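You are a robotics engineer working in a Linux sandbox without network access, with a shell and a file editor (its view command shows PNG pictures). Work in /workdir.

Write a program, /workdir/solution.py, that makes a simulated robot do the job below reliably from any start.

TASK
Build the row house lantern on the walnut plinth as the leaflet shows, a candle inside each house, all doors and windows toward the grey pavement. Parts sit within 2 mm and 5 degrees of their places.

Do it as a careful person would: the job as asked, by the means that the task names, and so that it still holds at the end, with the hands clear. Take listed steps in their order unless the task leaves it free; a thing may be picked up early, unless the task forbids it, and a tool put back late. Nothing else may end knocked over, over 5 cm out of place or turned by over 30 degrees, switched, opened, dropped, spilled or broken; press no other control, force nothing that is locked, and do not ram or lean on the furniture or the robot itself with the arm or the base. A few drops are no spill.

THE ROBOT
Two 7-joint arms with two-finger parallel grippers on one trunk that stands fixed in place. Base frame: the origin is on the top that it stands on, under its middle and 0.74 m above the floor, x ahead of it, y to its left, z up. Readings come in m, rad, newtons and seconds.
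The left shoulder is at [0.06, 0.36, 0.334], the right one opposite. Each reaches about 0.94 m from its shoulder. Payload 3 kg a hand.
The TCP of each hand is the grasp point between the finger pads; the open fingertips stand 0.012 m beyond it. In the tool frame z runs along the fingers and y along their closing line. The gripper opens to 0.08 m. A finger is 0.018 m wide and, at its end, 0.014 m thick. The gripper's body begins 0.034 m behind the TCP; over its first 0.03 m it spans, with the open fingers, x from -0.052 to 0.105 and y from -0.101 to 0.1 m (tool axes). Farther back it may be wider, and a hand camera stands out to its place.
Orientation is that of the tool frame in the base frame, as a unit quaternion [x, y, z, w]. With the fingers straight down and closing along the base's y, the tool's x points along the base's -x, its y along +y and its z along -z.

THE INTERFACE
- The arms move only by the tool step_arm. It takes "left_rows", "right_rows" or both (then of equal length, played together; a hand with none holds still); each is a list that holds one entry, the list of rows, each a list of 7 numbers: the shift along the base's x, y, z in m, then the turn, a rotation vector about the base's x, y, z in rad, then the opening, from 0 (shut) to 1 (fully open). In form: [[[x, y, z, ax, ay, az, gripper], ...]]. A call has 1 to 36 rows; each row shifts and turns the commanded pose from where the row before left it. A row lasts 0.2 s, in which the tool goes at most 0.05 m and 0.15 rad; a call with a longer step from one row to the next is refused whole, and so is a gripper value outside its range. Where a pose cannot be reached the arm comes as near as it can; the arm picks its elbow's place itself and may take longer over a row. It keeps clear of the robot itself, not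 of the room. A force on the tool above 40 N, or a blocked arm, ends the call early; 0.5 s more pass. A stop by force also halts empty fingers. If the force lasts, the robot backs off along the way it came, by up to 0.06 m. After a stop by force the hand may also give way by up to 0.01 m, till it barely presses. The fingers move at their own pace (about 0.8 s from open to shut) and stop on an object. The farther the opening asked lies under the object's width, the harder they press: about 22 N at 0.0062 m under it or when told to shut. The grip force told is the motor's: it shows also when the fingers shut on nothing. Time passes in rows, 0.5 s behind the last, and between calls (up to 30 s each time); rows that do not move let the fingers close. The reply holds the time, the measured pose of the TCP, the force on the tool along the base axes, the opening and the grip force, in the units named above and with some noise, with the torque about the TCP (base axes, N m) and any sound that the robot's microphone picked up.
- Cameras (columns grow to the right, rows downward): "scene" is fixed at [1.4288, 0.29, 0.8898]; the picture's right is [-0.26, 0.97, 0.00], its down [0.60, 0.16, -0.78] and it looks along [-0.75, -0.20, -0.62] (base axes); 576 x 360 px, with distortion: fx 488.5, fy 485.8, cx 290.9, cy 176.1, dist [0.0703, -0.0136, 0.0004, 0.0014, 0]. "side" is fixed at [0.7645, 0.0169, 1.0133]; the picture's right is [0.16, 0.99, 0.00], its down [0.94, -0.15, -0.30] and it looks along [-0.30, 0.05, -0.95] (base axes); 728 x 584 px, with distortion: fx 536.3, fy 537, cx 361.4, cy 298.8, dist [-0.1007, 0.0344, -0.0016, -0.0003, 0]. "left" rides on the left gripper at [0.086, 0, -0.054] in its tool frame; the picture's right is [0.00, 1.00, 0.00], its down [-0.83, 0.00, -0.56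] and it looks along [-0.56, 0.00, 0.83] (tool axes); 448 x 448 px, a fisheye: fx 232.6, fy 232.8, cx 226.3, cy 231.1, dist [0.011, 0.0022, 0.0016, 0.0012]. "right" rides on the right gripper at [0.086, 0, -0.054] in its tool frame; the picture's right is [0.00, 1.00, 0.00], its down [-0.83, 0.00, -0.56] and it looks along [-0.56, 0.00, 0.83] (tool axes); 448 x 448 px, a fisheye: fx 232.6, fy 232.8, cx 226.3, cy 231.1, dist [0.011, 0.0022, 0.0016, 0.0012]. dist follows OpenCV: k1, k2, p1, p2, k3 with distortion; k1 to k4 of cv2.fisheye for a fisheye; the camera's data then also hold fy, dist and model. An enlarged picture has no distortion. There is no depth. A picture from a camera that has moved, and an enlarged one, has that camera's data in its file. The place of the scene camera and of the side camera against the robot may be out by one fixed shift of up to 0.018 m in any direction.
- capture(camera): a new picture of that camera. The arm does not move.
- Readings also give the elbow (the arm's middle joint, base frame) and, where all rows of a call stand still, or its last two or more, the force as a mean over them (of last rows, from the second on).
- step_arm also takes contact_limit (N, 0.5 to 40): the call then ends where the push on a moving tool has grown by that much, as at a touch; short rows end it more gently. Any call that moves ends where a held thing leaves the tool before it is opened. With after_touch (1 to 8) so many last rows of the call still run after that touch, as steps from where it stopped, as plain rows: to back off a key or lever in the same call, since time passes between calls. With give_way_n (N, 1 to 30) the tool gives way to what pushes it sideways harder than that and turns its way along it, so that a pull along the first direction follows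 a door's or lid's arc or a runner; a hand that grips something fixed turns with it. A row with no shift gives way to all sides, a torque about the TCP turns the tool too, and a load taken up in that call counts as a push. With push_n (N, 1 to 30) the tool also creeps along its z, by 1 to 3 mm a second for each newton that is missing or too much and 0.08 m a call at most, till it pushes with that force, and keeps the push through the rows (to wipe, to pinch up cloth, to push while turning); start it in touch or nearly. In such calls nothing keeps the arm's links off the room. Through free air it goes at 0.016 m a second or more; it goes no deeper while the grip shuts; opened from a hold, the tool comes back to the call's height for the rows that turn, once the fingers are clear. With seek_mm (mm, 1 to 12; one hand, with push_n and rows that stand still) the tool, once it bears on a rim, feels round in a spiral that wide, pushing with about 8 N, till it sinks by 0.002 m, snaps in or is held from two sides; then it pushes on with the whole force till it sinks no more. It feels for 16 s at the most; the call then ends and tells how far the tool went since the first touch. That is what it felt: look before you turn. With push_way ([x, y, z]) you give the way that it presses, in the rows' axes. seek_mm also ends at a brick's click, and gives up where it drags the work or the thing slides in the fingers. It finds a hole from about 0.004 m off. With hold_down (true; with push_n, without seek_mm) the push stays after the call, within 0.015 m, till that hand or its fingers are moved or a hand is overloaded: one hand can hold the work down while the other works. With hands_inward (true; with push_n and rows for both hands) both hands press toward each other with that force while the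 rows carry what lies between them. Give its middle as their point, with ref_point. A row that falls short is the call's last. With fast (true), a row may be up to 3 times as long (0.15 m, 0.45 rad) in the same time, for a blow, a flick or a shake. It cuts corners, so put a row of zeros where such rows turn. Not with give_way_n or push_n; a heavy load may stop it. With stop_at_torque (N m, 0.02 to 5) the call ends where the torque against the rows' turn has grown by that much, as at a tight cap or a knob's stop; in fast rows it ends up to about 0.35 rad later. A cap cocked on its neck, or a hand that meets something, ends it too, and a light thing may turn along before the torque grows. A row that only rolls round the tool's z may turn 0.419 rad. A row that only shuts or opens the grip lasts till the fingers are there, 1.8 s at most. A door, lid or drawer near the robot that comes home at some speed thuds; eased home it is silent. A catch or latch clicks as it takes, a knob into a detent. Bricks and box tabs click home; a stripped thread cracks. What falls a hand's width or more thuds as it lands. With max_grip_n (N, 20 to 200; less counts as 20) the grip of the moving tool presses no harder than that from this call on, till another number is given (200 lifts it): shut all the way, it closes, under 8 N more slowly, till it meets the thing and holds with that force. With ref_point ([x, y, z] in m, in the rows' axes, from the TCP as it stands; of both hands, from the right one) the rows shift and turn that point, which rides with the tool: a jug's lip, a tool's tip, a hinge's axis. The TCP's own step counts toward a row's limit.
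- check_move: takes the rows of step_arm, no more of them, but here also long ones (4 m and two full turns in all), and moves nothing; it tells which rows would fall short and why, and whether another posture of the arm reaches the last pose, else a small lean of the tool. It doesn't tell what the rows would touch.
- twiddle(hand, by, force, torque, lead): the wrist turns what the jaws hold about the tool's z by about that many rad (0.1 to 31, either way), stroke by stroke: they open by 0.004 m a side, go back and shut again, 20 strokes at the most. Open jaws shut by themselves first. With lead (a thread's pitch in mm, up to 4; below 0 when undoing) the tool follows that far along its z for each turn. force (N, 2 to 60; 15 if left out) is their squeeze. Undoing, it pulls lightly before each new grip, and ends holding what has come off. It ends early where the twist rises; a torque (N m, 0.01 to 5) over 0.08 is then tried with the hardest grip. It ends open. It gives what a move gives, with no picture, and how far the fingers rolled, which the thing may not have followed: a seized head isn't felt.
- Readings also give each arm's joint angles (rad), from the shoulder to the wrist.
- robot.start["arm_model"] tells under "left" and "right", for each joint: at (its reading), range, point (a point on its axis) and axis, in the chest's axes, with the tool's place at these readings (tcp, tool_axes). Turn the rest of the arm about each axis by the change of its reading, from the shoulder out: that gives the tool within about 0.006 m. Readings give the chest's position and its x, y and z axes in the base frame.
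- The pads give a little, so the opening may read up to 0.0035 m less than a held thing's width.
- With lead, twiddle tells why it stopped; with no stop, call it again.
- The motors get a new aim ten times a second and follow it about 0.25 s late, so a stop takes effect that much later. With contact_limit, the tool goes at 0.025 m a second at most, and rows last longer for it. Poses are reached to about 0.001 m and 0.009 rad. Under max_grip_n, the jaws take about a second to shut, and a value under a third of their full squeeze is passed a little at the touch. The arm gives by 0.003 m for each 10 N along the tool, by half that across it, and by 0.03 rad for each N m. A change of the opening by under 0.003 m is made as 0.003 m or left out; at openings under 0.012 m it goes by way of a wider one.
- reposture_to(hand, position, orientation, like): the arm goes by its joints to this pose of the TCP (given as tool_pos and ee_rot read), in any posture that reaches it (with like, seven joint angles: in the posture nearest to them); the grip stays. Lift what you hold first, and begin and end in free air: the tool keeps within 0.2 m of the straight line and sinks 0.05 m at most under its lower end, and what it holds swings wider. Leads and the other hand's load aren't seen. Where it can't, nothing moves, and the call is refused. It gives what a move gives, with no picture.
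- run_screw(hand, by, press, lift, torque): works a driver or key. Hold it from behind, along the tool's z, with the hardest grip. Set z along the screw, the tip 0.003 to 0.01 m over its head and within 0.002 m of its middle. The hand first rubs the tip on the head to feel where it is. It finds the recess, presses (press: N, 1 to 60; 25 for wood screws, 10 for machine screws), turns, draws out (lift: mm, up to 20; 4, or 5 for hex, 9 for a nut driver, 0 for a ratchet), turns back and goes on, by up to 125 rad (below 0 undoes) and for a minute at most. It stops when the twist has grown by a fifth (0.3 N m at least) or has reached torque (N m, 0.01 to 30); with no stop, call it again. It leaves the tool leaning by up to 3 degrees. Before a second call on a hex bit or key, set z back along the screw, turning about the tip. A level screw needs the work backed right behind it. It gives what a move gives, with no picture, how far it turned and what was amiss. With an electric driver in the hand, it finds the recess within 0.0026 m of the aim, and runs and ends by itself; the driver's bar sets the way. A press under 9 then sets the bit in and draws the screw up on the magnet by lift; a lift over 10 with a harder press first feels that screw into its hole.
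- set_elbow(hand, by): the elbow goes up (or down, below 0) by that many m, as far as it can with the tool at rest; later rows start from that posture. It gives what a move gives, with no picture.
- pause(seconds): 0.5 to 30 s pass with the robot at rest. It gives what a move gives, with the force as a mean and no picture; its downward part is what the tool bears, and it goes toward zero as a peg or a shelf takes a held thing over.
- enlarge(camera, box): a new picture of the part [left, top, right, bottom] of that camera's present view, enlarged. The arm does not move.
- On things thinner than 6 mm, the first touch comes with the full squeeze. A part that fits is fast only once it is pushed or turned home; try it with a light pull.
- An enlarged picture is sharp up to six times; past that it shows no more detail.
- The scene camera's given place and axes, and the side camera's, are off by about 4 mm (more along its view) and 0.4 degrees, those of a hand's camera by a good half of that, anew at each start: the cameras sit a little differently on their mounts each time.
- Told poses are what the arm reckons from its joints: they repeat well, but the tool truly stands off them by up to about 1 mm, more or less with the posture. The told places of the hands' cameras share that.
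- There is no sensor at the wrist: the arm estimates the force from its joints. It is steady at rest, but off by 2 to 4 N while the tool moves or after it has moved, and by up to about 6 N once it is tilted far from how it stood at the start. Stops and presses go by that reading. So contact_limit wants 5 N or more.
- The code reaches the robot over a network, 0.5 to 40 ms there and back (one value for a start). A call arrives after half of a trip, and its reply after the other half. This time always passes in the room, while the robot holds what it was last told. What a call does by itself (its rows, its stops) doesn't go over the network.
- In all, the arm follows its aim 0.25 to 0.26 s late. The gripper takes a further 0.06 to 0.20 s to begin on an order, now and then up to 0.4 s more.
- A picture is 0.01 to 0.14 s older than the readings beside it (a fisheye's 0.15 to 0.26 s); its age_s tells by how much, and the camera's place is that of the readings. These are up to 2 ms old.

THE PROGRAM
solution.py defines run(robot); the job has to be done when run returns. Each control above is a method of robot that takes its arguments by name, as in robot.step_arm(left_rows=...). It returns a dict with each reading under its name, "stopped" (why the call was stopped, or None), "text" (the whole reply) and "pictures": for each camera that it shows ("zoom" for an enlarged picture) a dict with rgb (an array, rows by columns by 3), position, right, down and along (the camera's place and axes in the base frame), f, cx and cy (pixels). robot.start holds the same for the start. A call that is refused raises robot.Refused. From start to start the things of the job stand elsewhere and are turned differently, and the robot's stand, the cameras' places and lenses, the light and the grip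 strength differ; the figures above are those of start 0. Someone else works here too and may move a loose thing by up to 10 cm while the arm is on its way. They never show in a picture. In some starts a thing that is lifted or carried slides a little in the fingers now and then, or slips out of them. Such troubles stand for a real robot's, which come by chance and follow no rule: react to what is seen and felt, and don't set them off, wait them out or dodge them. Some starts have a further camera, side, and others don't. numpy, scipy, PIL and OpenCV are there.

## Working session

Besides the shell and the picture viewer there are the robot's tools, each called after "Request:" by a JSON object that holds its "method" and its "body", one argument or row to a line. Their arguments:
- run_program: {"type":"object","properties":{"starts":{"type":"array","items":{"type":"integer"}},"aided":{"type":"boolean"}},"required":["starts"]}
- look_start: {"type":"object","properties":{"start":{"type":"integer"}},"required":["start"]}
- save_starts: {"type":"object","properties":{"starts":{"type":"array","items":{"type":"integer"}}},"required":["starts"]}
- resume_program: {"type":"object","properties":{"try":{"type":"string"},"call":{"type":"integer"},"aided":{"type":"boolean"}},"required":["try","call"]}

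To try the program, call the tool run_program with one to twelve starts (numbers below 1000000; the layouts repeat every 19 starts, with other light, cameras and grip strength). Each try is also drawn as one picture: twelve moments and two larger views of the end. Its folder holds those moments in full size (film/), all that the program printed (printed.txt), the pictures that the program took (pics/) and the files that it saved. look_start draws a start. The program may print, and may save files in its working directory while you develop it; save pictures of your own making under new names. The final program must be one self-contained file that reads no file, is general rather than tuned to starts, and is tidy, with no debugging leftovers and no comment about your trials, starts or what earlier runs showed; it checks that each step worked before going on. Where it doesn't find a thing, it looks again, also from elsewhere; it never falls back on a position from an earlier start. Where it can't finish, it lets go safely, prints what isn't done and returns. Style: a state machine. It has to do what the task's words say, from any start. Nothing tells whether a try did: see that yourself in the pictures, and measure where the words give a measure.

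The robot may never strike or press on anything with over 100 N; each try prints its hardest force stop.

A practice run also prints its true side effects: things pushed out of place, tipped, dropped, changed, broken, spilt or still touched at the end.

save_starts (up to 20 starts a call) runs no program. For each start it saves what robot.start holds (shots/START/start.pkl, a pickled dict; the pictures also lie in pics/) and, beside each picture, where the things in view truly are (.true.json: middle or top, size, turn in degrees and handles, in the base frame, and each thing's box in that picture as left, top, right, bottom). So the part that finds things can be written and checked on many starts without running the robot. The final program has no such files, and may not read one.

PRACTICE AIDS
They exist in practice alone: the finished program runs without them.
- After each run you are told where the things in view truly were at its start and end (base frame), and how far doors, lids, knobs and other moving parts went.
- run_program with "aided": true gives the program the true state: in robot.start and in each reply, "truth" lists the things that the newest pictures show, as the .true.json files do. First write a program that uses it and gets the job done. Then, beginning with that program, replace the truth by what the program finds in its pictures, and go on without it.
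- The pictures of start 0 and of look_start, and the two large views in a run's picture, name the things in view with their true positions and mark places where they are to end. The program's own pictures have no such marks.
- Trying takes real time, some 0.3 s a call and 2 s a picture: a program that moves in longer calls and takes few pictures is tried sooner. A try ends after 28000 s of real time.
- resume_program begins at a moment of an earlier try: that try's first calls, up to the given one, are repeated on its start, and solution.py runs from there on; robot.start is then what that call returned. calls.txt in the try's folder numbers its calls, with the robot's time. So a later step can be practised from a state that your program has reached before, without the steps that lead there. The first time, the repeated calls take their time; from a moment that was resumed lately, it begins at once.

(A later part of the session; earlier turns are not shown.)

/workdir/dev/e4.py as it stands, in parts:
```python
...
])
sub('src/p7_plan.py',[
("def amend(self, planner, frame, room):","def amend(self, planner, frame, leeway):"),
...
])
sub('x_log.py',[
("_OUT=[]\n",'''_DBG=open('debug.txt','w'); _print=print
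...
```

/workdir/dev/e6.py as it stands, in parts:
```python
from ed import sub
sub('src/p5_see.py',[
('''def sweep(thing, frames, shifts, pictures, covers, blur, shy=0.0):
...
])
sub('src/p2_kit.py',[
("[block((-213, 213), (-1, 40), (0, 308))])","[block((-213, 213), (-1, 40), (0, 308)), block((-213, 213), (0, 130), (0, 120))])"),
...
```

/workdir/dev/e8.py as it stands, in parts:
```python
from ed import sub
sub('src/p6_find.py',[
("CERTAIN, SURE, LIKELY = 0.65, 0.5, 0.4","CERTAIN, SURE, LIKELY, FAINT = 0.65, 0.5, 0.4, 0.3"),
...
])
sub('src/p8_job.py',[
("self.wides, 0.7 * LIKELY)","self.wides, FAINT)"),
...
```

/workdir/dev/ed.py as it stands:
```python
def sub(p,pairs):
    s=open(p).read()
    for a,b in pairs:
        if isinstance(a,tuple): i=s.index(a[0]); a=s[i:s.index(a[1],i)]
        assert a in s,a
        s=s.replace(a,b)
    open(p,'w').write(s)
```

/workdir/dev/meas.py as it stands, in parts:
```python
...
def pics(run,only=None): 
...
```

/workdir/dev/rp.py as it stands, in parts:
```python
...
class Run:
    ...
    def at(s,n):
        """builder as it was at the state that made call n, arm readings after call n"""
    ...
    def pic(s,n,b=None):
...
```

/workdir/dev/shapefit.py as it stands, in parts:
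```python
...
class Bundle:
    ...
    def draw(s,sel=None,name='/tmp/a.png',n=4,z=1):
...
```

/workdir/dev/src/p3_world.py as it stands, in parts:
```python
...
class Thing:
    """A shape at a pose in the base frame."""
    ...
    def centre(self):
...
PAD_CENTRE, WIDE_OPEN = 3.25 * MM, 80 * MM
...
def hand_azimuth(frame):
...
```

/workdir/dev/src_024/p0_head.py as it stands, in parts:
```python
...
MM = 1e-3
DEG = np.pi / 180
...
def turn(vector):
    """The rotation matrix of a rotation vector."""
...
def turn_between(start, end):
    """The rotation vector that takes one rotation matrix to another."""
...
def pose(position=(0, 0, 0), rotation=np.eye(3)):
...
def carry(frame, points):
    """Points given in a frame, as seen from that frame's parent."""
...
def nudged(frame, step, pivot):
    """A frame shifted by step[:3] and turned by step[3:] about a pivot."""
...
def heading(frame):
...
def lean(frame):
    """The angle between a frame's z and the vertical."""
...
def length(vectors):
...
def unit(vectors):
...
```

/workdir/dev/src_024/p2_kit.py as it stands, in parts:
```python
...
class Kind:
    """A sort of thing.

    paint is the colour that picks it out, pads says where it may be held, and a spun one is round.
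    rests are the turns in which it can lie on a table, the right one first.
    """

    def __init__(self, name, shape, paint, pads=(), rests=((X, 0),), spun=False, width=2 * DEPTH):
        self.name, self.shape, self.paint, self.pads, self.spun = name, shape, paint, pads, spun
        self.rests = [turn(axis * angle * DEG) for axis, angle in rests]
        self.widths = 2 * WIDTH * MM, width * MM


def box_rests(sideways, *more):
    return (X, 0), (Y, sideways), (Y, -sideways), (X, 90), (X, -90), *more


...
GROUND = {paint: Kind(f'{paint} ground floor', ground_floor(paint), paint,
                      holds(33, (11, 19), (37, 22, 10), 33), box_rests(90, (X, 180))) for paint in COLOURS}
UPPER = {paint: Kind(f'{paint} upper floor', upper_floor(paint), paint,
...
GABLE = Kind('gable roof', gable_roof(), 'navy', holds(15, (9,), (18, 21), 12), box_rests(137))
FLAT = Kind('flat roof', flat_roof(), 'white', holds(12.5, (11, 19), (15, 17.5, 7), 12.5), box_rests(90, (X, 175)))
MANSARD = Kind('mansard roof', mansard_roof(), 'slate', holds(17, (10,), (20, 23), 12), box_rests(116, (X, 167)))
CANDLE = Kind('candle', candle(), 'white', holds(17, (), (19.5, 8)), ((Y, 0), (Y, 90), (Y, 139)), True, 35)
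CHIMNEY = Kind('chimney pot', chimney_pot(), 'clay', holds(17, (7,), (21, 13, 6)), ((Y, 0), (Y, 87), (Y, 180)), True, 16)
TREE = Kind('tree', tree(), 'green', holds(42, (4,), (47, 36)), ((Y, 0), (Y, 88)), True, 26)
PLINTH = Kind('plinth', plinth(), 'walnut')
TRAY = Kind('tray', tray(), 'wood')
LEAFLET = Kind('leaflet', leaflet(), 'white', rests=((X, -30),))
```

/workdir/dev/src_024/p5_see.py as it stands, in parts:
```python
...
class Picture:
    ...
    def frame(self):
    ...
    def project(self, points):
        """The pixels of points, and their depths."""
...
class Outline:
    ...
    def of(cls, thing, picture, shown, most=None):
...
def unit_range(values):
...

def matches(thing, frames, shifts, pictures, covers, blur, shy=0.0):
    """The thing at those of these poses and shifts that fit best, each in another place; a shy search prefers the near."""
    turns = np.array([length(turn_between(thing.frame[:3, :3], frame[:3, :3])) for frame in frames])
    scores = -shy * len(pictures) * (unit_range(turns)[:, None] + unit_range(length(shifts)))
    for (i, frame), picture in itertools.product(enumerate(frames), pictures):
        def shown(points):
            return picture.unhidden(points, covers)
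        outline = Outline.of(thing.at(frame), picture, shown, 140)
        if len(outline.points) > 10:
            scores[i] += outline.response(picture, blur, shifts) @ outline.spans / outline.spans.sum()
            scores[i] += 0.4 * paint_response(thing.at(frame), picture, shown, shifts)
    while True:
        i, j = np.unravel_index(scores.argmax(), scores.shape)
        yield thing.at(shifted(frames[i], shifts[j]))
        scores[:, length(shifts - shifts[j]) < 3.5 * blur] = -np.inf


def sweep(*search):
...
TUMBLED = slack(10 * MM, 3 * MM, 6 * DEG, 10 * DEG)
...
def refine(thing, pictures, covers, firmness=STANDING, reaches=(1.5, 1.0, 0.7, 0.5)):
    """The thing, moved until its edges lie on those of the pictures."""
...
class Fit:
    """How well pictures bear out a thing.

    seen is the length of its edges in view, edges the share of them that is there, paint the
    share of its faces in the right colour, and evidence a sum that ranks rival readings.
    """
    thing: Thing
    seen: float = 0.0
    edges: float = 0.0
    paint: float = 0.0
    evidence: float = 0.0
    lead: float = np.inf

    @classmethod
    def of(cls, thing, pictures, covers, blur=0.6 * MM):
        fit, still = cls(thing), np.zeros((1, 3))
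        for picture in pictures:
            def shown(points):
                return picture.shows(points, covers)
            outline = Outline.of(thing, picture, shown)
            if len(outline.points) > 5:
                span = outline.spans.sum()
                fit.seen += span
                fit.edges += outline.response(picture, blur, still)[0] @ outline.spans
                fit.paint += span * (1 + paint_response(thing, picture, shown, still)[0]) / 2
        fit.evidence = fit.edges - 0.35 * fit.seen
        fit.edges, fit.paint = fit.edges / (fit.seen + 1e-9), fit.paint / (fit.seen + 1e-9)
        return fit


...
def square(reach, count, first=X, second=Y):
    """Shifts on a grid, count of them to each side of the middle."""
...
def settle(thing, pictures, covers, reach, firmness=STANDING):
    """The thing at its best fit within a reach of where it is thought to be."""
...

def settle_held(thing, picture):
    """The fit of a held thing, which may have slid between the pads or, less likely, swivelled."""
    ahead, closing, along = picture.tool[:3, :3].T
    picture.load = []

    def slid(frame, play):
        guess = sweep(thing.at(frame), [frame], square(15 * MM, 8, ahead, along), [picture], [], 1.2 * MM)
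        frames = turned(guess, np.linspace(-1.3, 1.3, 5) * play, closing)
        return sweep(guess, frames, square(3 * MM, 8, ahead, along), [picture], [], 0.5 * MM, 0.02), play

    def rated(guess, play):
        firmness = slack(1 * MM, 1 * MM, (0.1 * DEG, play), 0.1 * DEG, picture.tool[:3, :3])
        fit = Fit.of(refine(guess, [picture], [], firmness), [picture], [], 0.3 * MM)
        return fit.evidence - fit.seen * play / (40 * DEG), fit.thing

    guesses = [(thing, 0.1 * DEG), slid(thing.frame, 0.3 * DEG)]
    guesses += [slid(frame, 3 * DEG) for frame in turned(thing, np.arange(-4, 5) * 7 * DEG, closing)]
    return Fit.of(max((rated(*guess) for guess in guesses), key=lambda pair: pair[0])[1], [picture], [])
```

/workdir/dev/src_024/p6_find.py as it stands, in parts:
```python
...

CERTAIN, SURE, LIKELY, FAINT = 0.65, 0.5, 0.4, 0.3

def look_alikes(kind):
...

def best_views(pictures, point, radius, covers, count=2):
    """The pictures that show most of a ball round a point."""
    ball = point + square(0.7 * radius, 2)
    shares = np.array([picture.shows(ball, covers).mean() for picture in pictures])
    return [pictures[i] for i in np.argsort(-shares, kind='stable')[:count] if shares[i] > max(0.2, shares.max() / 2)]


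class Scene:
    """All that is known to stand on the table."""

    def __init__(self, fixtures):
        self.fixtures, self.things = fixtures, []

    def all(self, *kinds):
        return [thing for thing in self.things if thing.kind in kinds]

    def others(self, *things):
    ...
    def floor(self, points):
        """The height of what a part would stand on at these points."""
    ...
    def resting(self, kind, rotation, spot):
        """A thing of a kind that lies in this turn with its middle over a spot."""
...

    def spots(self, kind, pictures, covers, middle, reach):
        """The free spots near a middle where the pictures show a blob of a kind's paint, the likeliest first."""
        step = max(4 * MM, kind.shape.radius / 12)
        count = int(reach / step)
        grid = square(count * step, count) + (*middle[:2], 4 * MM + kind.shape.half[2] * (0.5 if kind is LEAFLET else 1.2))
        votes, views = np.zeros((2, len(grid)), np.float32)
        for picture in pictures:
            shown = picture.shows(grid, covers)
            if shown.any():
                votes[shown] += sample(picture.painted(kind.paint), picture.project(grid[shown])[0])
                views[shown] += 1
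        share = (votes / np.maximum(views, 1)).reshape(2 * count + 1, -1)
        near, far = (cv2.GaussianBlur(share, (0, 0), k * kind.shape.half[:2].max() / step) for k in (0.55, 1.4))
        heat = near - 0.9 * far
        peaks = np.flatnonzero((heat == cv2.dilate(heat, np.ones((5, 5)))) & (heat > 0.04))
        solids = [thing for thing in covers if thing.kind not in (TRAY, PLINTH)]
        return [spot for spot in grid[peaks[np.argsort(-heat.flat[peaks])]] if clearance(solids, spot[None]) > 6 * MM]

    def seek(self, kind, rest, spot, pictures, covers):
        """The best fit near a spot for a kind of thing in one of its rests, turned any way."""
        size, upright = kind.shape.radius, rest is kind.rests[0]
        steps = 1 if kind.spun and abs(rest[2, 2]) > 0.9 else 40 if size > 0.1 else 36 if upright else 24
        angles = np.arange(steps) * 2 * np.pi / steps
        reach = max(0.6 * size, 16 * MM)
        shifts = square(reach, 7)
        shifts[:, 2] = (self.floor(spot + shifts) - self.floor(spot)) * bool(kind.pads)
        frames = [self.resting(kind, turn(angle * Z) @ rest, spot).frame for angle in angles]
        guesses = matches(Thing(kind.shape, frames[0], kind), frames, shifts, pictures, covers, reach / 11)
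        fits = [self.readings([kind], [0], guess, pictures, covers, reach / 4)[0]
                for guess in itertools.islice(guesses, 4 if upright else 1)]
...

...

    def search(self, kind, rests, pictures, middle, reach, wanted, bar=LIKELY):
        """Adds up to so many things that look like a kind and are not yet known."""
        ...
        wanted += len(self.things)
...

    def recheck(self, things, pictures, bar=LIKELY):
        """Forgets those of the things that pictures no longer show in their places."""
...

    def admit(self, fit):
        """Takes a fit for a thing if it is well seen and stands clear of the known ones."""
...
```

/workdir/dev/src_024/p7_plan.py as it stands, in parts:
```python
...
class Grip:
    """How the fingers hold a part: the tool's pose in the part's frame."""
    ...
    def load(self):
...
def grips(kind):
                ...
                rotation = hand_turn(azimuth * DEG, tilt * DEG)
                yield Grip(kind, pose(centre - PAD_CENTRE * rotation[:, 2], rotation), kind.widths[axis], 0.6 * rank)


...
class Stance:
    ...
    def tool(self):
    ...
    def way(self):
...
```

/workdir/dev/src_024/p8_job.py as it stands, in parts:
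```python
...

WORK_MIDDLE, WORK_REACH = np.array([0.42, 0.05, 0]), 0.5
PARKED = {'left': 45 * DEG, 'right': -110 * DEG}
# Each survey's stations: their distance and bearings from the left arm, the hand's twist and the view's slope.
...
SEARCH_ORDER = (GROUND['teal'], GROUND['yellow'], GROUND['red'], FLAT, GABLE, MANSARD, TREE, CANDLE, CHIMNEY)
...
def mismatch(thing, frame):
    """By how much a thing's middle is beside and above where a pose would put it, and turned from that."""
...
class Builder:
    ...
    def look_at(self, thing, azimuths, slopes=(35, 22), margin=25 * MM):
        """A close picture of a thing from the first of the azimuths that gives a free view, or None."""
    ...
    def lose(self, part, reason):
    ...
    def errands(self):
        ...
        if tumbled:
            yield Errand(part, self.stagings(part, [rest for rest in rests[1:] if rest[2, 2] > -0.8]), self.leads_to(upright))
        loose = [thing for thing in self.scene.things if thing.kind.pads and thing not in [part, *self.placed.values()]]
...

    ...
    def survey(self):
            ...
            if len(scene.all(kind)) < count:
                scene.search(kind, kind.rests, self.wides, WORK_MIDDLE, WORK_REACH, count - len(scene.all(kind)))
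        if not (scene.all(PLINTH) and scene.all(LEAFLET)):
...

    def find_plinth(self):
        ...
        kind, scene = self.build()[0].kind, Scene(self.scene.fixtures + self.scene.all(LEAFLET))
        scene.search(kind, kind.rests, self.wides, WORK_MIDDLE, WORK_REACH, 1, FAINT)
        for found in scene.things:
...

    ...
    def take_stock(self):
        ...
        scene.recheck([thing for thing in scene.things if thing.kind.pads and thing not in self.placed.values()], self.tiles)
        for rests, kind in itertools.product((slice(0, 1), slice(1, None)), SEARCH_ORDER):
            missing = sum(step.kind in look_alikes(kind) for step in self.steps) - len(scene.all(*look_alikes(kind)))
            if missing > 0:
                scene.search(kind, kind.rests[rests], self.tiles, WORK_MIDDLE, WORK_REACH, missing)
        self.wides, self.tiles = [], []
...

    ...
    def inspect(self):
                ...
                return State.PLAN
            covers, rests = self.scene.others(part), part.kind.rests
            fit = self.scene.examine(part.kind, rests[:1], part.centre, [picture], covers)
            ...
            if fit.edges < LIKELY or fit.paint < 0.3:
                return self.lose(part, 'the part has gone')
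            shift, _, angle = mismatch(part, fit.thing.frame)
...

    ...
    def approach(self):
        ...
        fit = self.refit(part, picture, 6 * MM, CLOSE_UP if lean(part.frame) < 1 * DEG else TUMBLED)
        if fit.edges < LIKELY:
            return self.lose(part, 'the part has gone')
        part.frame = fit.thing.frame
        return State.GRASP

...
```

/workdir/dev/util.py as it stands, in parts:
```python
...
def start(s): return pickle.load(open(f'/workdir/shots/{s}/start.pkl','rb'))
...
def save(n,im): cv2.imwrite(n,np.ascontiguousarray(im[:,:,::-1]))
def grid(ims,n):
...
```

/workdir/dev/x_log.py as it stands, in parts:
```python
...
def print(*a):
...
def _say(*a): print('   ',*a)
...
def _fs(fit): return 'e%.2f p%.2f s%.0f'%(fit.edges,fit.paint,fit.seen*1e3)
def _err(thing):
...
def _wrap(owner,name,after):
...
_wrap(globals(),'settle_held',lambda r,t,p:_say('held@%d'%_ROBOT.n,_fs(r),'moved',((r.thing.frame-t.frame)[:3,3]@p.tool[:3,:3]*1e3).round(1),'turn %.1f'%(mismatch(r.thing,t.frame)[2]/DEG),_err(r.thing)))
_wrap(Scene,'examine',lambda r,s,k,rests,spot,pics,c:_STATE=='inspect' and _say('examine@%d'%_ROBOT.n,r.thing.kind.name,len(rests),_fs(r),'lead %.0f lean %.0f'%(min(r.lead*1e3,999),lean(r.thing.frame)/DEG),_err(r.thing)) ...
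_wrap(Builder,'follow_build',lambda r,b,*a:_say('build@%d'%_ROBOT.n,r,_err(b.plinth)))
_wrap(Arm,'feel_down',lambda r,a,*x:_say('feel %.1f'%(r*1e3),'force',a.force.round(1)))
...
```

```bash
cd /workdir/dev; python3 - <<'E'
from ed import sub
sub('src/p5_see.py',[(("def matches(","    turns = np.array"),'''def matches(thing, frames, shifts, pictures, covers, blur, shy=0.0, apart=np.pi):
    """The thing at those of these poses and shifts that fit best, each in another place or turned apart.

    A shy search prefers the near.
    """
'''),
("""    turns = np.array([length(turn_between(thing.frame[:3, :3], frame[:3, :3])) for frame in frames])
    scores = -shy * len(pictures) * (unit_range(turns)[:, None] + unit_range(length(shifts)))
""","""    def turns(start):
        return np.arccos(np.clip((np.tensordot(np.array(frames)[:, :3, :3], start[:3, :3]) - 1) / 2, -1, 1))

    scores = -shy * len(pictures) * (unit_range(turns(thing.frame))[:, None] + unit_range(length(shifts)))
"""),
("        scores[:, length(shifts - shifts[j]) < 3.5 * blur] = -np.inf\n","        scores[np.ix_(turns(frames[i]) <= apart, length(shifts - shifts[j]) < 3.5 * blur)] = -np.inf\n"),
("def settle_held(",'''def settle_freely(thing, pictures, covers):
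    """The thing at its best fit within some degrees and millimetres, every way."""
    cube = np.array(list(itertools.product((-1, 0, 1), repeat=3)))
    shifts = np.array(list(itertools.product(np.linspace(-1, 1, 5), repeat=3)))
    for play, reach in ((7 * DEG, 4 * MM), (3.5 * DEG, 2 * MM)):
        frames = [nudged(thing.frame, np.append(np.zeros(3), play * axis), thing.centre) for axis in cube]
        thing = sweep(thing, frames, reach * shifts, pictures, covers, 0.4 * reach, 0.02)
    return refine(thing, pictures, covers, TUMBLED, (2, 1.5, 1, 0.7, 0.5))


def settle_held('''),
])
sub('src/p6_find.py',[("class Scene:",'''def tilts(kind):
    """Turns that put each side and corner of a thing downward, a quarter turn about its z aside."""
    for slope in np.arange(0, 181, 15) * DEG:
        count = 1 if kind.spun else max(1, round(12 * np.sin(slope)))
        yield from (turn(slope * Y) @ turn(k * np.pi / count * Z) for k in range(count))


class Scene:'''),
("    def search(",'''    def examine_freely(self, kind, spot, pictures, covers):
        """The best fit near a spot, in pictures from several sides, for a thing that may lean any way on anything."""
        reach, fits = max(0.6 * kind.shape.radius, 16 * MM), []
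        frames = [self.resting(kind, turn(angle * Z) @ tilt, spot).frame
                  for tilt in tilts(kind) for angle in np.arange(0, 360, 15) * DEG]
        for picture in pictures:
            guesses = matches(Thing(kind.shape, frames[0], kind), frames, square(reach, 7), [picture], covers, reach / 11, 0, 0.5)
            for guess in itertools.islice(guesses, 8):
                depths = np.linspace(-15, 35, 26)[:, None] * MM * unit(picture.eye - guess.centre)
                guess = sweep(guess, [guess.frame], depths, pictures, covers, 2 * MM)
                fits.append(Fit.of(settle_freely(guess, pictures, covers), pictures, covers))
        best = max(fits, key=lambda fit: fit.evidence).thing
        for other, angle in itertools.product(look_alikes(kind), np.arange(0 if kind.spun else 4) * np.pi / 2):
            rotation = best.frame[:3, :3] @ turn(angle * Z)
            rival = Thing(other.shape, pose(best.centre - rotation @ other.shape.centre, rotation), other)
            fits.append(Fit.of(settle_freely(rival, pictures, covers), pictures, covers))
        self.dbg = sorted(fits, key=lambda fit: -fit.evidence)
        return max(fits, key=lambda fit: fit.evidence)

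    def search(''')])
E
cat > t_free.py <<'E'
from rp import *
ims=[]
for a in sys.argv[1:]:
    name,ns=a.split(':'); ns=[int(n) for n in ns.split(',')]; r=Run(name); b=r.at(ns[0]); pics=[]
    for n in ns:
        bb,p=r.pic(n); pics.append(p)
    p=pics[0]; loose=[t for t in b.scene.things if t.kind.pads and t not in b.placed.values()]
    part=min(loose,key=lambda t:length(p.project(t.centre)[0]-np.array(p.rgb.shape[1::-1])/2))
    t0=time.process_time(); fit=b.scene.examine_freely(part.kind,part.centre,pics,b.scene.others(part))
    tr=min(b.truth,key=lambda t:length(np.array(t['centre'])-fit.thing.centre))
    print(a,'cpu %.0f'%(time.process_time()-t0),fit.thing.kind.name,'e%.2f p%.2f lean %.0f yaw %.0f'%(fit.edges,fit.paint,lean(fit.thing.frame)/DEG,heading(fit.thing.frame)/DEG),fit.thing.centre.round(3),'| truth',tr['name'],tr['centre'],tr['yaw'],'|',' '.join('%.0f'%(f.evidence*1e3) for f in b.scene.dbg[:10]))
    for p in pics[:2]: ims.append(cv2.resize(np.ascontiguousarray(draw(p,[fit.thing])),(300,300),interpolation=cv2.INTER_AREA))
save('/tmp/a.png',grid(ims,4))
E
python3 t_free.py 024_start53:1403,1407 024_start38:390,394 024_start45:1144,1148 024_start40:1412,1416 024_start45:830,834 024_start53:888,892
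```

```text
024_start53:1403,1407 cpu 33 teal upper floor e0.79 p0.68 lean 16 yaw 39 [ 0.302 -0.074  0.027] | truth teal upper floor piece [0.303, -0.074, 0.028] 39.0 | 904 800 772 771 767 762 697 688 688 501
024_start38:390,394 cpu 31 red ground floor e0.87 p0.57 lean 12 yaw 97 [ 0.426 -0.168  0.027] | truth red ground floor piece [0.426, -0.167, 0.029] 97.0 | 1086 1045 1044 1024 957 931 868 859 784 702
024_start45:1144,1148 cpu 34 teal upper floor e0.78 p0.67 lean 18 yaw 55 [ 0.316 -0.049  0.027] | truth teal upper floor piece [0.315, -0.05, 0.028] 55.0 | 900 774 732 714 670 668 653 564 444 416
024_start40:1412,1416 cpu 32 flat roof e0.73 p0.68 lean 146 yaw -9 [ 0.448 -0.009  0.02 ] | truth flat roof piece [0.448, -0.009, 0.023] 173.0 | 463 444 442 440 392 338 306 155 108 88
024_start45:830,834 cpu 34 teal upper floor e0.78 p0.68 lean 18 yaw 55 [ 0.316 -0.049  0.027] | truth teal upper floor piece [0.315, -0.05, 0.028] 55.0 | 802 756 713 707 703 646 439 421 306 303
024_start53:888,892 cpu 36 teal upper floor e0.77 p0.66 lean 16 yaw 39 [ 0.302 -0.074  0.027] | truth teal upper floor piece [0.303, -0.074, 0.028] 39.0 | 896 760 758 753 729 721 649 636 338 298
```

View /tmp/a.png

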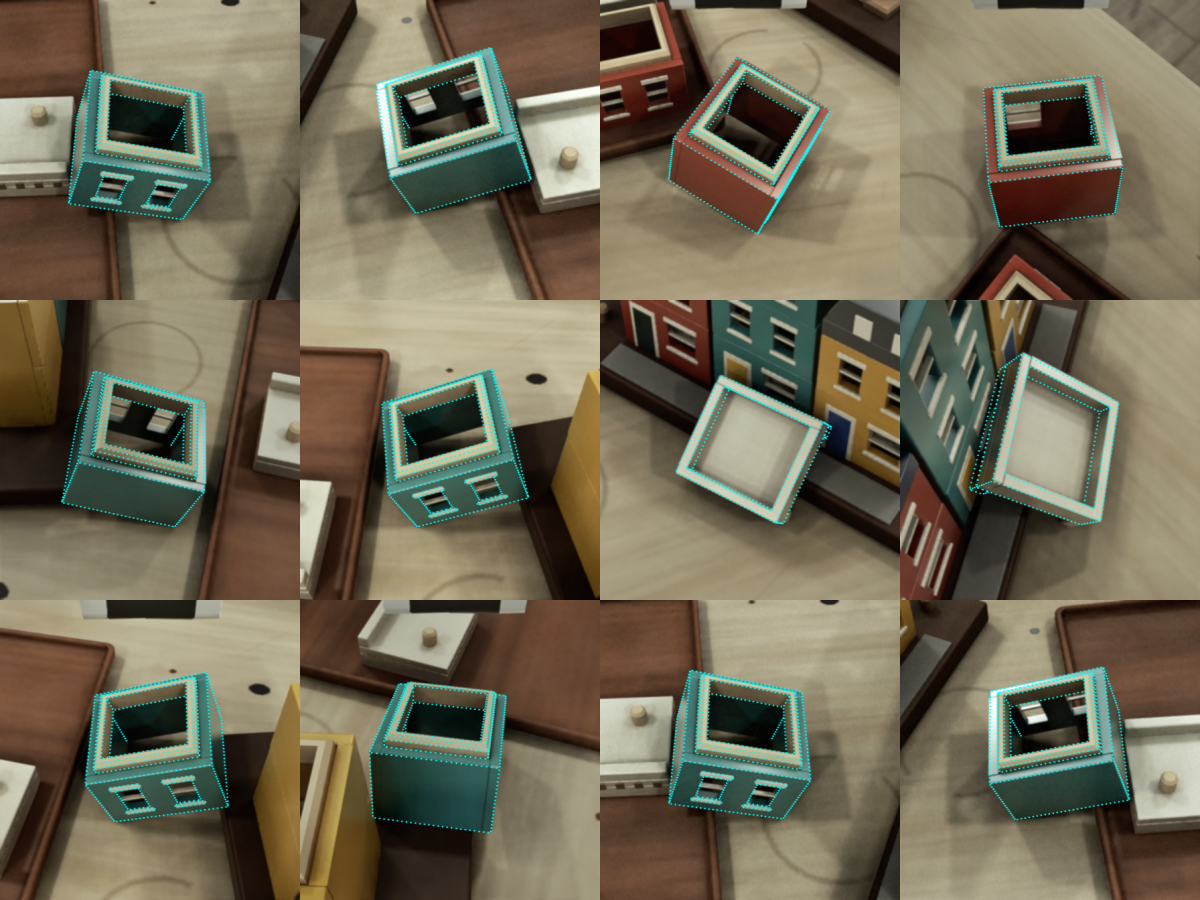

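```bash
cd /workdir/dev; cat t_st.py; cat all_st.sh; cat > t_fp3.py <<'E'
"""free search on the leftover spots of complete surveys: false-positive level"""
from rp import *
for name in sys.argv[1:]:
    r=Run(name); sn=[i for i,s in enumerate(r.snaps) if s['state']=='take_stock'][0]
    n0=[s for s in r.snaps[:sn] if s['state']=='survey'][-1]['n']; n1=r.snaps[sn]['n']
    b=r.at(r.snaps[sn+1]['n']+1); tiles=[]
    for n in sorted(r.files):
        if n0<n<=n1:
            box=r.log[n-1][1]['box']
            if box[2]-box[0]<160:
                a=r.at(n); b.arms[0].tool,b.arms[0].gap=a.arms[0].tool,a.arms[0].gap; tiles.append(r.pic(n,b)[1])
    sc=b.scene; true=[]; false=[]
    for t in sc.things:
        if t.kind.pads:
            v=best_views(tiles,t.centre,t.shape.radius,sc.others(t)); true.append(Fit.of(t,v,sc.others(t)).edges)
    for kind in SEARCH_ORDER:
        spots=sc.spots(kind,tiles,sc.others(),WORK_MIDDLE,WORK_REACH)
        for spot in spots[:3]:
            v=best_views(tiles,spot,kind.shape.radius,sc.others())
            if v:
                f=sc.examine_freely(kind,spot,v,sc.others()); k=len(sc.things); sc.admit(f); ok=len(sc.things)>k; del sc.things[k:]
                false.append((round(f.edges,2),kind.name.split()[0],'p%.2f'%f.paint,len(v),ok,'z%.0f'%(carry(f.thing.frame,f.thing.shape.hull)[:,2].min()*1e3)))
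    print(name,len(tiles),'true',np.sort(true)[:4].round(2),'false',len(false),' '.join('/'.join(map(str,x)) for x in sorted(false,reverse=True)[:5]),flush=True)
E
ls ../runs | grep "^02[23]"; (timeout 560 python3 t_fp3.py 023_start27 023_start29 > /tmp/o1 2>&1 &) ; timeout 560 python3 t_fp3.py 023_start34 023_start31; sleep 5; cat /tmp/o1
```

```text
from t_sv import *
for name in sys.argv[2:]:
  r=Run(name)
  for lo,hi,j in stock_calls(r)[:int(sys.argv[1])]:
    b=r.at(r.snaps[j]['n']+1); b.scene.things=b.scene.all(TRAY,PLINTH,LEAFLET)+list(b.placed.values()); b.wides,b.tiles=survey_pics(r,lo,hi,b); t0=time.process_time(); b.take_stock()
    bad=[]; loose=[a for a in b.scene.things if a.kind.pads]
    for t in [from_truth(t) for t in b.truth if t['name']!='walnut plinth']:
        m=min(loose,key=lambda a:length(a.centre-t.centre))
        if not(length(m.centre-t.centre)<4*MM and m.kind is t.kind and lean(m.frame)<.1): bad.append((t.kind.name,m.kind.name,round(length(m.centre-t.centre)*1e3),round(lean(m.frame)/DEG)))
    print(name,lo,len(b.scene.things),'%.0fs'%(time.process_time()-t0),bad,[round(lean(t.frame)/DEG) for t in b.scene.all(TREE) if lean(t.frame)>.1] or '',flush=True)
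export OMP_NUM_THREADS=1
R=($(cd /workdir/runs; ls 02*/calls.pkl | cut -d/ -f1)); A=(); B=()
for i in "${!R[@]}"; do if ((i%2)); then A+=(${R[i]}); else B+=(${R[i]}); fi; done
python3 t_st.py $1 "${A[@]}" > /tmp/s1.txt 2>&1 & python3 t_st.py $1 "${B[@]}" > /tmp/s2.txt 2>&1; wait; sort /tmp/s1.txt /tmp/s2.txt | cut -c1-200
022_start19
022_start20
022_start22
022_start33
022_start36
022_start37
023_start23
023_start25
023_start27
023_start29
023_start31
023_start32
023_start34
023_start34 16 true [0.   0.55 0.57 0.58] false 25 0.74/teal/p0.44/1/True/z30 0.71/red/p0.45/2/False/z12 0.66/red/p0.46/2/False/z4 0.66/red/p0.41/2/False/z5 0.65/mansard/p0.73/1/True/z-1
023_start27 16 true [0.48 0.52 0.52 0.58] false 25 0.79/chimney/p0.19/2/False/z-9 0.7/teal/p0.43/1/True/z-6 0.7/red/p0.50/2/False/z13 0.67/gable/p0.57/1/True/z-6 0.67/flat/p0.99/2/False/z-10
```

```bash
cd /workdir/dev; export OMP_NUM_THREADS=1; sed -i 's/            if v:/            if len(v)>1:/; s/for x in sorted(false,reverse=True)\[:5\]/for x in sorted([y for y in false if y[4]],reverse=True)[:5]/; s/spots\[:3\]/spots[:2]/' t_fp3.py; (timeout 570 python3 t_fp3.py 023_start27 023_start29 > /tmp/o1 2>&1 &) ; timeout 570 python3 t_fp3.py 023_start34 023_start31; sleep 5; cat /tmp/o1; cat t_sv.py
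```

```text
023_start34 16 true [0.   0.55 0.57 0.58] false 11 
023_start31 16 true [0.52 0.54 0.56 0.57] false 14 
023_start27 16 true [0.48 0.52 0.52 0.58] false 12 
023_start29 16 true [0.52 0.54 0.57 0.58] false 13 0.39/chimney/p0.33/2/True/z-5
from rp import *
def survey_pics(r,lo,hi,b):
    ns=[n for n in r.files if lo<n<=hi]; ps=[]
    for n in ns:
        rep=[c for _,_,c,_ in r.log[:n] if isinstance(c,dict) and 'left_tool_pos' in c][-1]; b.arm.read(rep); ps.append(r.pic(n,b)[1])
    return ps[::5],[p for i,p in enumerate(ps) if i%5]
def stock_calls(r):
    out=[]
    for i,s in enumerate(r.snaps):
        if s['state']=='survey' and any(x['state']=='take_stock' for x in r.snaps[i:-1]): out.append((s['n'],r.snaps[i+1]['n'],next(j for j in range(i,len(r.snaps)) if r.snaps[j]['state']=='take_stock')))
    return out
if __name__=='__main__':
    r=Run(sys.argv[1])
    for lo,hi,j in stock_calls(r)[:int(sys.argv[2])]:
        b=r.at(r.snaps[j]['n']+1); after=b.scene.things
        wides,tiles=survey_pics(r,lo,hi,b); print('survey',lo,hi,len(after),'things')
        tr=[from_truth(t) for t in b.truth if t['name']!='walnut plinth']
        base=Scene(b.scene.fixtures); base.things=b.scene.all(TRAY,PLINTH,LEAFLET)+tr
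        for t in tr:
            cov=base.others(t); v=best_views(tiles,t.centre,t.shape.radius,cov); f=Fit.of(settle(t,v,cov,3*MM),v,cov)
            m=min([a for a in after if a.kind.pads],key=lambda a:length(a.centre-t.centre))
            ok=length(m.centre-t.centre)<4*MM and m.kind is t.kind and lean(m.frame)<.1
            if not ok or f.edges<.55: print('  %-20s %s n%d e%.2f p%.2f s%.0f grain%.2f'%(t.kind.name,t.centre[:2].round(2),len(v),f.edges,f.paint,f.seen*1e3,v[0].grain(t.centre)*1e3 if v else 0),'' if ok else 'GOT %s d%.0f lean%.0f'%(m.kind.name,length(m.centre-t.centre)*1e3,lean(m.frame)/DEG))
        print('  trees',len(b.scene.all(TREE)),[round(lean(t.frame)/DEG) for t in b.scene.all(TREE)])
        if lo==0: save('/tmp/a.png',grid([draw(p,after) for p in tiles[:16]],4)[::2,::2] if 0 else cv2.resize(grid([draw(p,after) for p in tiles[:16]],4),None,fx=.8,fy=.8,interpolation=cv2.INTER_AREA))
```

```bash
cd /workdir/dev; python3 - <<'E'
from ed import sub
sub('src/p6_find.py',[(("    def seek(","    def recheck("),'''    def examine(self, kind, spot, pictures, covers):
        """The best fit near a spot for a thing that stands upright, turned any way."""
        size = kind.shape.radius
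        reach, steps = max(0.6 * size, 16 * MM), 1 if kind.spun else 40 if size > 0.1 else 36
        shifts = square(reach, 7)
        shifts[:, 2] = (self.floor(spot + shifts) - self.floor(spot)) * bool(kind.pads)
        frames = [self.resting(kind, turn(k * 2 * np.pi / steps * Z) @ kind.rests[0], spot).frame for k in range(steps)]

        def settled(thing, play):
            thing = self.resting(thing.kind, thing.frame[:3, :3], thing.centre)
            return Fit.of(settle(thing, pictures, covers, play), pictures, covers)

        guesses = matches(Thing(kind.shape, frames[0], kind), frames, shifts, pictures, covers, reach / 11)
        fit = best(settled(guess, reach / 4) for guess in itertools.islice(guesses, 4))
        return fit if fit.edges < 0.6 * LIKELY else best([fit] + [settled(rival, 5 * MM) for rival in rivals(fit.thing)])

    def examine_freely(self, kind, spot, pictures, covers):
        """The best fit near a spot, in pictures from two sides, for a part that may lie or lean any way."""
        reach, fits = max(0.6 * kind.shape.radius, 16 * MM), []
        frames = [self.resting(kind, turn(angle * DEG * Z) @ tilt, spot).frame
                  for tilt in tilts(kind) for angle in range(0, 360, 15)]

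        def settled(thing):
            return Fit.of(settle_freely(thing, pictures, covers), pictures, covers)

        for picture in pictures:
            guesses = matches(Thing(kind.shape, frames[0], kind), frames, square(reach, 7), [picture], covers,
                              reach / 11, apart=30 * DEG)
            for guess in itertools.islice(guesses, 8):
                depths = np.arange(-15, 36, 2)[:, None] * MM * unit(picture.eye - guess.centre)
                fits.append(settled(sweep(guess, [guess.frame], depths, pictures, covers, 2 * MM)))
        return best(fits + [settled(rival) for rival in rivals(best(fits).thing)])

    def search(self, kind, pictures, wanted, bar=LIKELY, freely=False):
        """Adds up to so many things that look like a kind and are not yet known."""
        examine, doubtful = self.examine_freely if freely else self.examine, []
        spots, wanted = self.spots(kind, pictures, self.others())[:wanted + 7], wanted + len(self.things)
        for spot in spots:
            views = best_views(pictures, spot, kind.shape.radius, self.others(), 2 if kind.pads else 3)
            if len(views) > freely and len(self.things) < wanted:
                fit = examine(kind, spot, views, self.others())
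                self.admit(fit) if fit.edges > SURE else doubtful.append(fit)
        for fit in sorted(doubtful, key=lambda fit: -fit.edges):
            if len(self.things) < wanted and fit.edges > bar:
                self.admit(fit)

'''),
('''def best_views(''','''def rivals(thing):
    """The other readings of a thing: as each of its look-alikes, and with each side as its front."""
    kind = thing.kind
    sides = range(0, 360, 90) if kind.pads and not kind.spun else [180] if kind.paint == PLINTH.paint else [90] * (kind is TRAY)
    for other, angle in itertools.product(look_alikes(kind), sides):
        rotation = thing.frame[:3, :3] @ turn(angle * DEG * Z)
        yield Thing(other.shape, pose(thing.centre - rotation @ other.shape.centre, rotation), other)


def best(fits):
    return max(fits, key=lambda fit: fit.evidence)


def best_views('''),
('''    def spots(self, kind, pictures, covers, middle, reach):
        """The free spots near a middle where the pictures show a blob of a kind's paint, the likeliest first."""''','''    def spots(self, kind, pictures, covers):
        """The free spots where the pictures show a blob of a kind's paint, the likeliest first."""'''),
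("        count = int(reach / step)\n","        count = int(WORK_REACH / step)\n"),
("+ (*middle[:2], 4 * MM + kind.shape.half[2] * (0.5 if kind is LEAFLET else 1.2))","+ WORK_MIDDLE + (4 * MM + kind.shape.half[2] * (0.5 if kind is LEAFLET else 1.2)) * Z"),
("CERTAIN, SURE,","WORK_MIDDLE, WORK_REACH = np.array([0.42, 0.05, 0]), 0.5\nCERTAIN, SURE,"),
('''"""Turns that put each side and corner of a thing downward, a quarter turn about its z aside."""''','''"""Turns that put each side and corner of a part downward; its two halves count as alike."""'''),
])
sub('src/p5_see.py',[("    lead: float = np.inf\n","")])
sub('src/p2_kit.py',[("def box_rests(sideways, *more):\n    return (X, 0), (Y, sideways), (Y, -sideways), (X, 90), (X, -90), *more","def box_rests(sideways):\n    return (X, 0), (Y, sideways), (Y, -sideways), (X, 90), (X, -90)"),
("box_rests(90, (X, 180))","box_rests(90)"),("box_rests(90, (X, 175))","box_rests(90)"),("box_rests(116, (X, 167))","box_rests(116)"),
("((Y, 0), (Y, 90), (Y, 139))","((Y, 0), (Y, 90))"),("((Y, 0), (Y, 87), (Y, 180))","((Y, 0), (Y, 87))"),
("rests are the turns in which it can lie on a table, the right one first.","rests are the turns in which it may be put on a table, the right one first.")])
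sub('src/p8_job.py',[("WORK_MIDDLE, WORK_REACH = np.array([0.42, 0.05, 0]), 0.5\n",""),
("[rest for rest in rests[1:] if rest[2, 2] > -0.8]","rests[1:]"),
("scene.search(kind, kind.rests, self.wides, WORK_MIDDLE, WORK_REACH, count - len(scene.all(kind)))","scene.search(kind, self.wides, count - len(scene.all(kind)))"),
("scene.search(kind, kind.rests, self.wides, WORK_MIDDLE, WORK_REACH, 1, FAINT)","scene.search(kind, self.wides, 1, FAINT)"),
("for rests, kind in itertools.product((slice(0, 1), slice(1, None)), SEARCH_ORDER):","for (bar, freely), kind in itertools.product(((SURE, False), (SURE, True), (LIKELY, False)), SEARCH_ORDER):"),
("scene.search(kind, kind.rests[rests], self.tiles, WORK_MIDDLE, WORK_REACH, missing)","scene.search(kind, self.tiles, missing, bar, freely)"),
(("            covers, rests = self.scene.others(part), part.kind.rests","                return self.lose(part, 'the part has gone')"),'''            covers = self.scene.others(part)
            fit = self.scene.examine(part.kind, part.centre, [picture], covers)
            if fit.edges < CERTAIN:
                second = self.look_at(part, hand_azimuth(self.arm.tool) + np.array([70, -70, 110, -110, 40, -40, 180]) * DEG)
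                fit = self.scene.examine_freely(part.kind, part.centre, [picture] + [second] * bool(second), covers)
            if fit.edges < SURE or fit.paint < 0.25:
'''),
("""        if fit.edges < LIKELY:
            return self.lose(part, 'the part has gone')
        part.frame = fit.thing.frame""","""        if fit.edges < SURE:
            return self.lose(part, 'the part has gone')
        part.frame = fit.thing.frame"""),
])
sub('x_log.py',[(("_wrap(Scene,'examine'","_wrap(Builder,'follow_build'"),'''for _n in ('examine','examine_freely'): _wrap(Scene,_n,lambda r,s,k,spot,pics,c,_n=_n:(_STATE=='inspect' or _n!='examine') and _say('%s@%d'%(_n,_ROBOT.n),r.thing.kind.name,len(pics),_fs(r),'lean %.0f'%(lean(r.thing.frame)/DEG),_err(r.thing)))
''')])
E
timeout 580 bash all_st.sh 1
```

```text
020_start7 0 21 17s [] 
021_start11 0 21 15s [] 
021_start16 0 21 15s [] 
021_start9 0 21 16s [] 
022_start19 0 21 18s [] 
022_start20 0 21 17s [] 
022_start22 0 21 16s [] 
022_start33 0 21 48s [] 
022_start36 0 21 16s [] 
022_start37 0 21 15s [] 
023_start23 0 21 15s [] 
023_start25 0 21 97s [] 
023_start27 0 21 16s [] 
023_start29 0 21 16s [] 
023_start31 0 21 17s [] 
023_start32 0 21 16s [] 
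023_start34 0 21 26s [('chimney pot', 'chimney pot', 2, 85)] 
024_start38 0 21 19s [] 
024_start40 0 21 14s [] 
024_start43 0 21 26s [] 
024_start45 0 21 16s [] 
024_start47 0 21 16s [] 
024_start49 0 21 16s [] 
024_start53 0 21 24s [('chimney pot', 'chimney pot', 3, 85)] 
```

```bash
cd /workdir/dev; python3 - <<'E'
from ed import sub
sub('src/p6_find.py',[("""    sides = range(0, 360, 90) if kind.pads and not kind.spun else [180] if kind.paint == PLINTH.paint else [90] * (kind is TRAY)
    for other, angle in itertools.product(look_alikes(kind), sides):""","""    for other, angle in itertools.product(look_alikes(kind), () if kind.spun or kind is LEAFLET else range(0, 360, 90)):""")])
E
cat > t_held.py <<'E'
from rp import *
ims=[]
for a in sys.argv[1:]:
    name,n=a.split(':'); b,p=Run(name).pic(int(n)); held=p.load[0]
    _of=Fit.of.__func__; L=[]
    def of(cls,t,ps,c,blur=.6*MM):
        f=_of(cls,t,ps,c,blur)
        if blur<.5*MM: L.append('%.0f:e%.2f/%.2f,s%.0f,p%.2f'%(mismatch(t,held.frame)[2]/DEG,f.edges,_of(cls,t,ps,c).edges,f.seen*1e3,f.paint))
        return f
    Fit.of=classmethod(of); f=settle_held(held,p); Fit.of=classmethod(_of)
    print(a,'e%.2f'%f.edges,((f.thing.frame-held.frame)[:3,3]@p.tool[:3,:3]*1e3).round(1),'turn %.1f'%(mismatch(f.thing,held.frame)[2]/DEG),' '.join(L) if len(sys.argv)<6 else '')
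    z=2; im=draw(p,[f.thing],z); h=im.shape[0]; ims.append(cv2.resize(np.ascontiguousarray(im[h//6:-h//6,h//6:-h//6]),(400,400),interpolation=cv2.INTER_AREA))
save('/tmp/a.png',grid(ims,3))
E
python3 t_held.py 024_start45:1776 024_start45:1785 024_start45:1708 023_start29:856
```

```text
024_start45:1776 e0.72 [-3.3 -0.4  3.4] turn 0.4 0:e0.52/0.72,s163,p0.80 0:e0.53/0.72,s165,p0.86 28:e0.41/0.58,s92,p0.90 23:e0.40/0.58,s93,p0.91 15:e0.50/0.63,s104,p0.93 13:e0.50/0.67,s123,p0.96 2:e0.47/0.69,s173,p0.88 4:e0.39/0.59,s176,p0.92 9:e0.29/0.50,s191,p0.90 17:e0.21/0.36,s214,p0.90 24:e0.17/0.27,s222,p0.89
024_start45:1785 e0.72 [-14.5  -0.5  -4.3] turn 18.2 0:e0.25/0.42,s163,p0.69 0:e0.39/0.64,s171,p0.85 28:e0.51/0.68,s88,p0.88 18:e0.56/0.72,s89,p0.84 15:e0.40/0.56,s92,p0.89 13:e0.36/0.57,s130,p0.94 3:e0.45/0.66,s172,p0.81 3:e0.41/0.64,s183,p0.86 9:e0.29/0.51,s194,p0.90 15:e0.30/0.42,s205,p0.87 27:e0.18/0.26,s234,p0.87
024_start45:1708 e0.58 [-0.  -0.4 -0. ] turn 0.1 0:e0.42/0.58,s239,p0.42 0:e0.42/0.60,s239,p0.44 33:e0.13/0.19,s211,p0.58 14:e0.32/0.44,s240,p0.40 8:e0.32/0.47,s239,p0.46 2:e0.44/0.62,s240,p0.45 2:e0.43/0.62,s240,p0.45 12:e0.23/0.39,s255,p0.59 14:e0.23/0.38,s254,p0.60 21:e0.21/0.34,s266,p0.63 28:e0.14/0.25,s266,p0.65
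023_start29:856 e0.49 [ 0.1 -0.3  0.3] turn 0.1 0:e0.33/0.49,s239,p0.28 0:e0.33/0.50,s239,p0.27 27:e0.08/0.14,s221,p0.35 22:e0.09/0.17,s234,p0.30 10:e0.27/0.42,s246,p0.30 2:e0.35/0.51,s240,p0.30 1:e0.35/0.52,s239,p0.29 10:e0.26/0.37,s255,p0.39 15:e0.21/0.32,s254,p0.42 22:e0.15/0.22,s241,p0.48 24:e0.15/0.22,s237,p0.49
```

View /tmp/a.png

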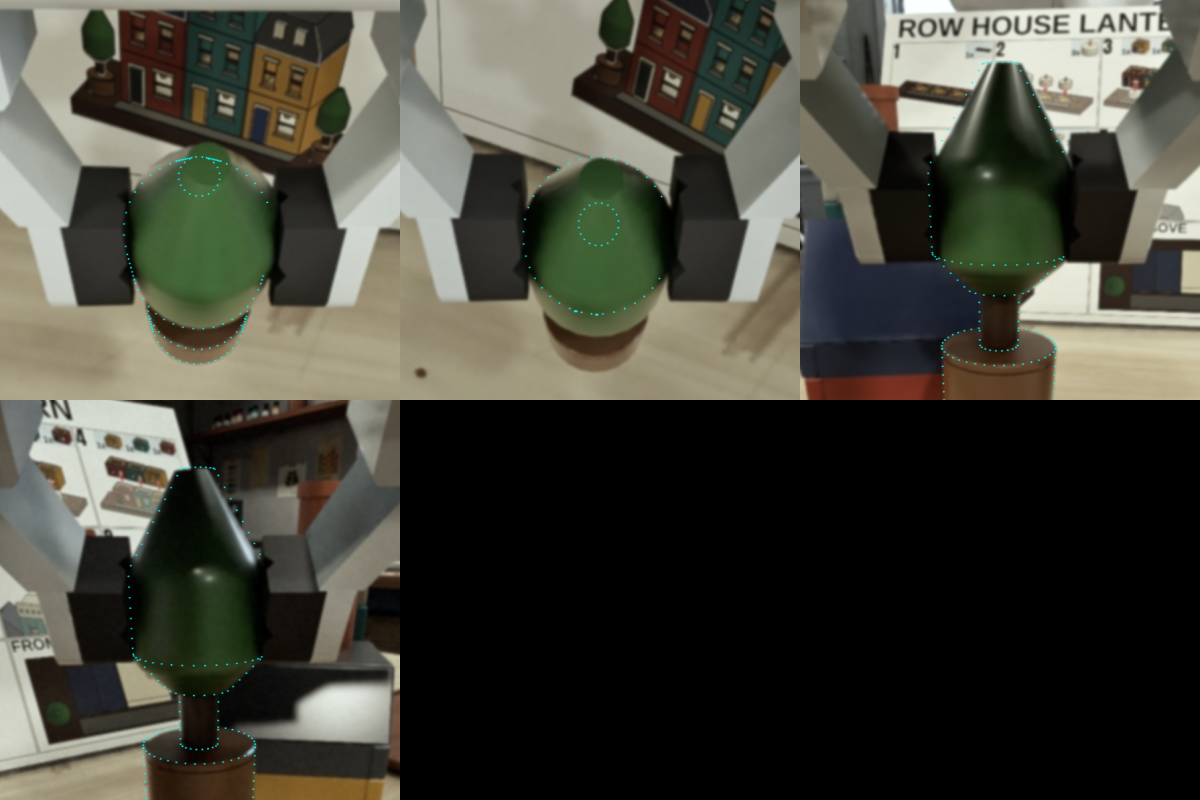

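```bash
cd /workdir/dev; python3 - <<'E'
from ed import sub
sub('src/p5_see.py',[("return fit.evidence - fit.seen * play / (40 * DEG), fit.thing","return fit.seen * (fit.edges - 0.15 - play / (40 * DEG)), fit.thing")])
sub('src/p7_plan.py',[("""                yield Grip(kind, pose(centre - PAD_CENTRE * rotation[:, 2], rotation), kind.widths[axis], 0.6 * rank)""",
"""                seen_end_on = kind.spun and 10 < tilt < 110
                yield Grip(kind, pose(centre - PAD_CENTRE * rotation[:, 2], rotation), kind.widths[axis],
                           0.6 * rank + 5 * seen_end_on)""")])
E
cat > t_held2.py <<'E'
from rp import *
import re
for name in sys.argv[1:]:
    r=Run(name); out=[]; k=0
    for l in open(r.dir+'/debug.txt'):
        m=re.search(r'held@(\d+) e([\d.]+) .*moved \[(.*)\] turn ([\d.]+)',l)
        if m:
            b,p=r.pic(int(m[1])); held=p.load[0]; f=settle_held(held,p); k+=1
            d=(f.thing.frame-held.frame)[:3,3]@p.tool[:3,:3]*1e3; old=np.array(m[3].split(),float); tu=mismatch(f.thing,held.frame)[2]/DEG
            if length(d-old)>.4 or abs(tu-float(m[4]))>.5 or tu>1.5: out.append('%s %s e%s>%.2f %s>%s t%s>%.1f'%(m[1],held.kind.name[:8],m[2],f.edges,old,d.round(1),m[4],tu))
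    print(name,k,'\n   '.join(['']+out),flush=True)
E
export OMP_NUM_THREADS=1; (timeout 570 python3 t_held2.py 023_start23 023_start25 023_start27 023_start29 023_start34 024_start43 > /tmp/o1 2>&1 &) ; timeout 570 python3 t_held2.py 022_start19 022_start20 022_start33 022_start36 024_start45 024_start47; sleep 5; cat /tmp/o1; grep -h -A3 "== the tree" ../runs/02[23]*/debug.txt | grep -o "tilt[-0-9]*" | sort | uniq -c
```

```text
022_start19 17 
022_start20 17 
022_start33 18 
022_start36 18 
024_start45 27 
   572 teal upp e0.57>0.49 [ 9.3 -0.3  1.1]>[-8.8 -0.5  6.6] t28.7>23.0
   581 teal upp e0.66>0.61 [ 1.2 -0.  -2.5]>[-14.2  -0.3   5.3] t0.2>1.7
   590 teal upp e0.71>0.67 [ 1.3 -0.4 -6.1]>[ 0.3 -0.4 -8.3] t3.3>8.4
   1250 teal upp e0.66>0.66 [12.7  0.2 -8.9]>[12.7  0.2 -8.9] t18.6>18.6
   1785 tree e0.72>0.64 [-14.5  -0.5  -4.3]>[-8.5 -0.5  6.8] t18.2>0.1
   1794 tree e0.63>0.69 [-11.6   0.2  14.3]>[-0.5  0.1 16.9] t0.0>11.2
024_start47 18 
023_start23 17 
   120 candle e0.74>0.74 [-1.3 -0.2 -0. ]>[-1.3 -0.2 -0. ] t1.8>1.8
023_start25 18 
   890 tree e0.66>0.66 [-0.   0.2 -0.4]>[-0.   0.2 -0.4] t1.8>1.8
023_start27 20 
023_start29 18 
023_start34 16 
024_start43 21 
      1 tilt-10
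      3 tilt-20
     11 tilt-30
      1 tilt20
     10 tilt30
```

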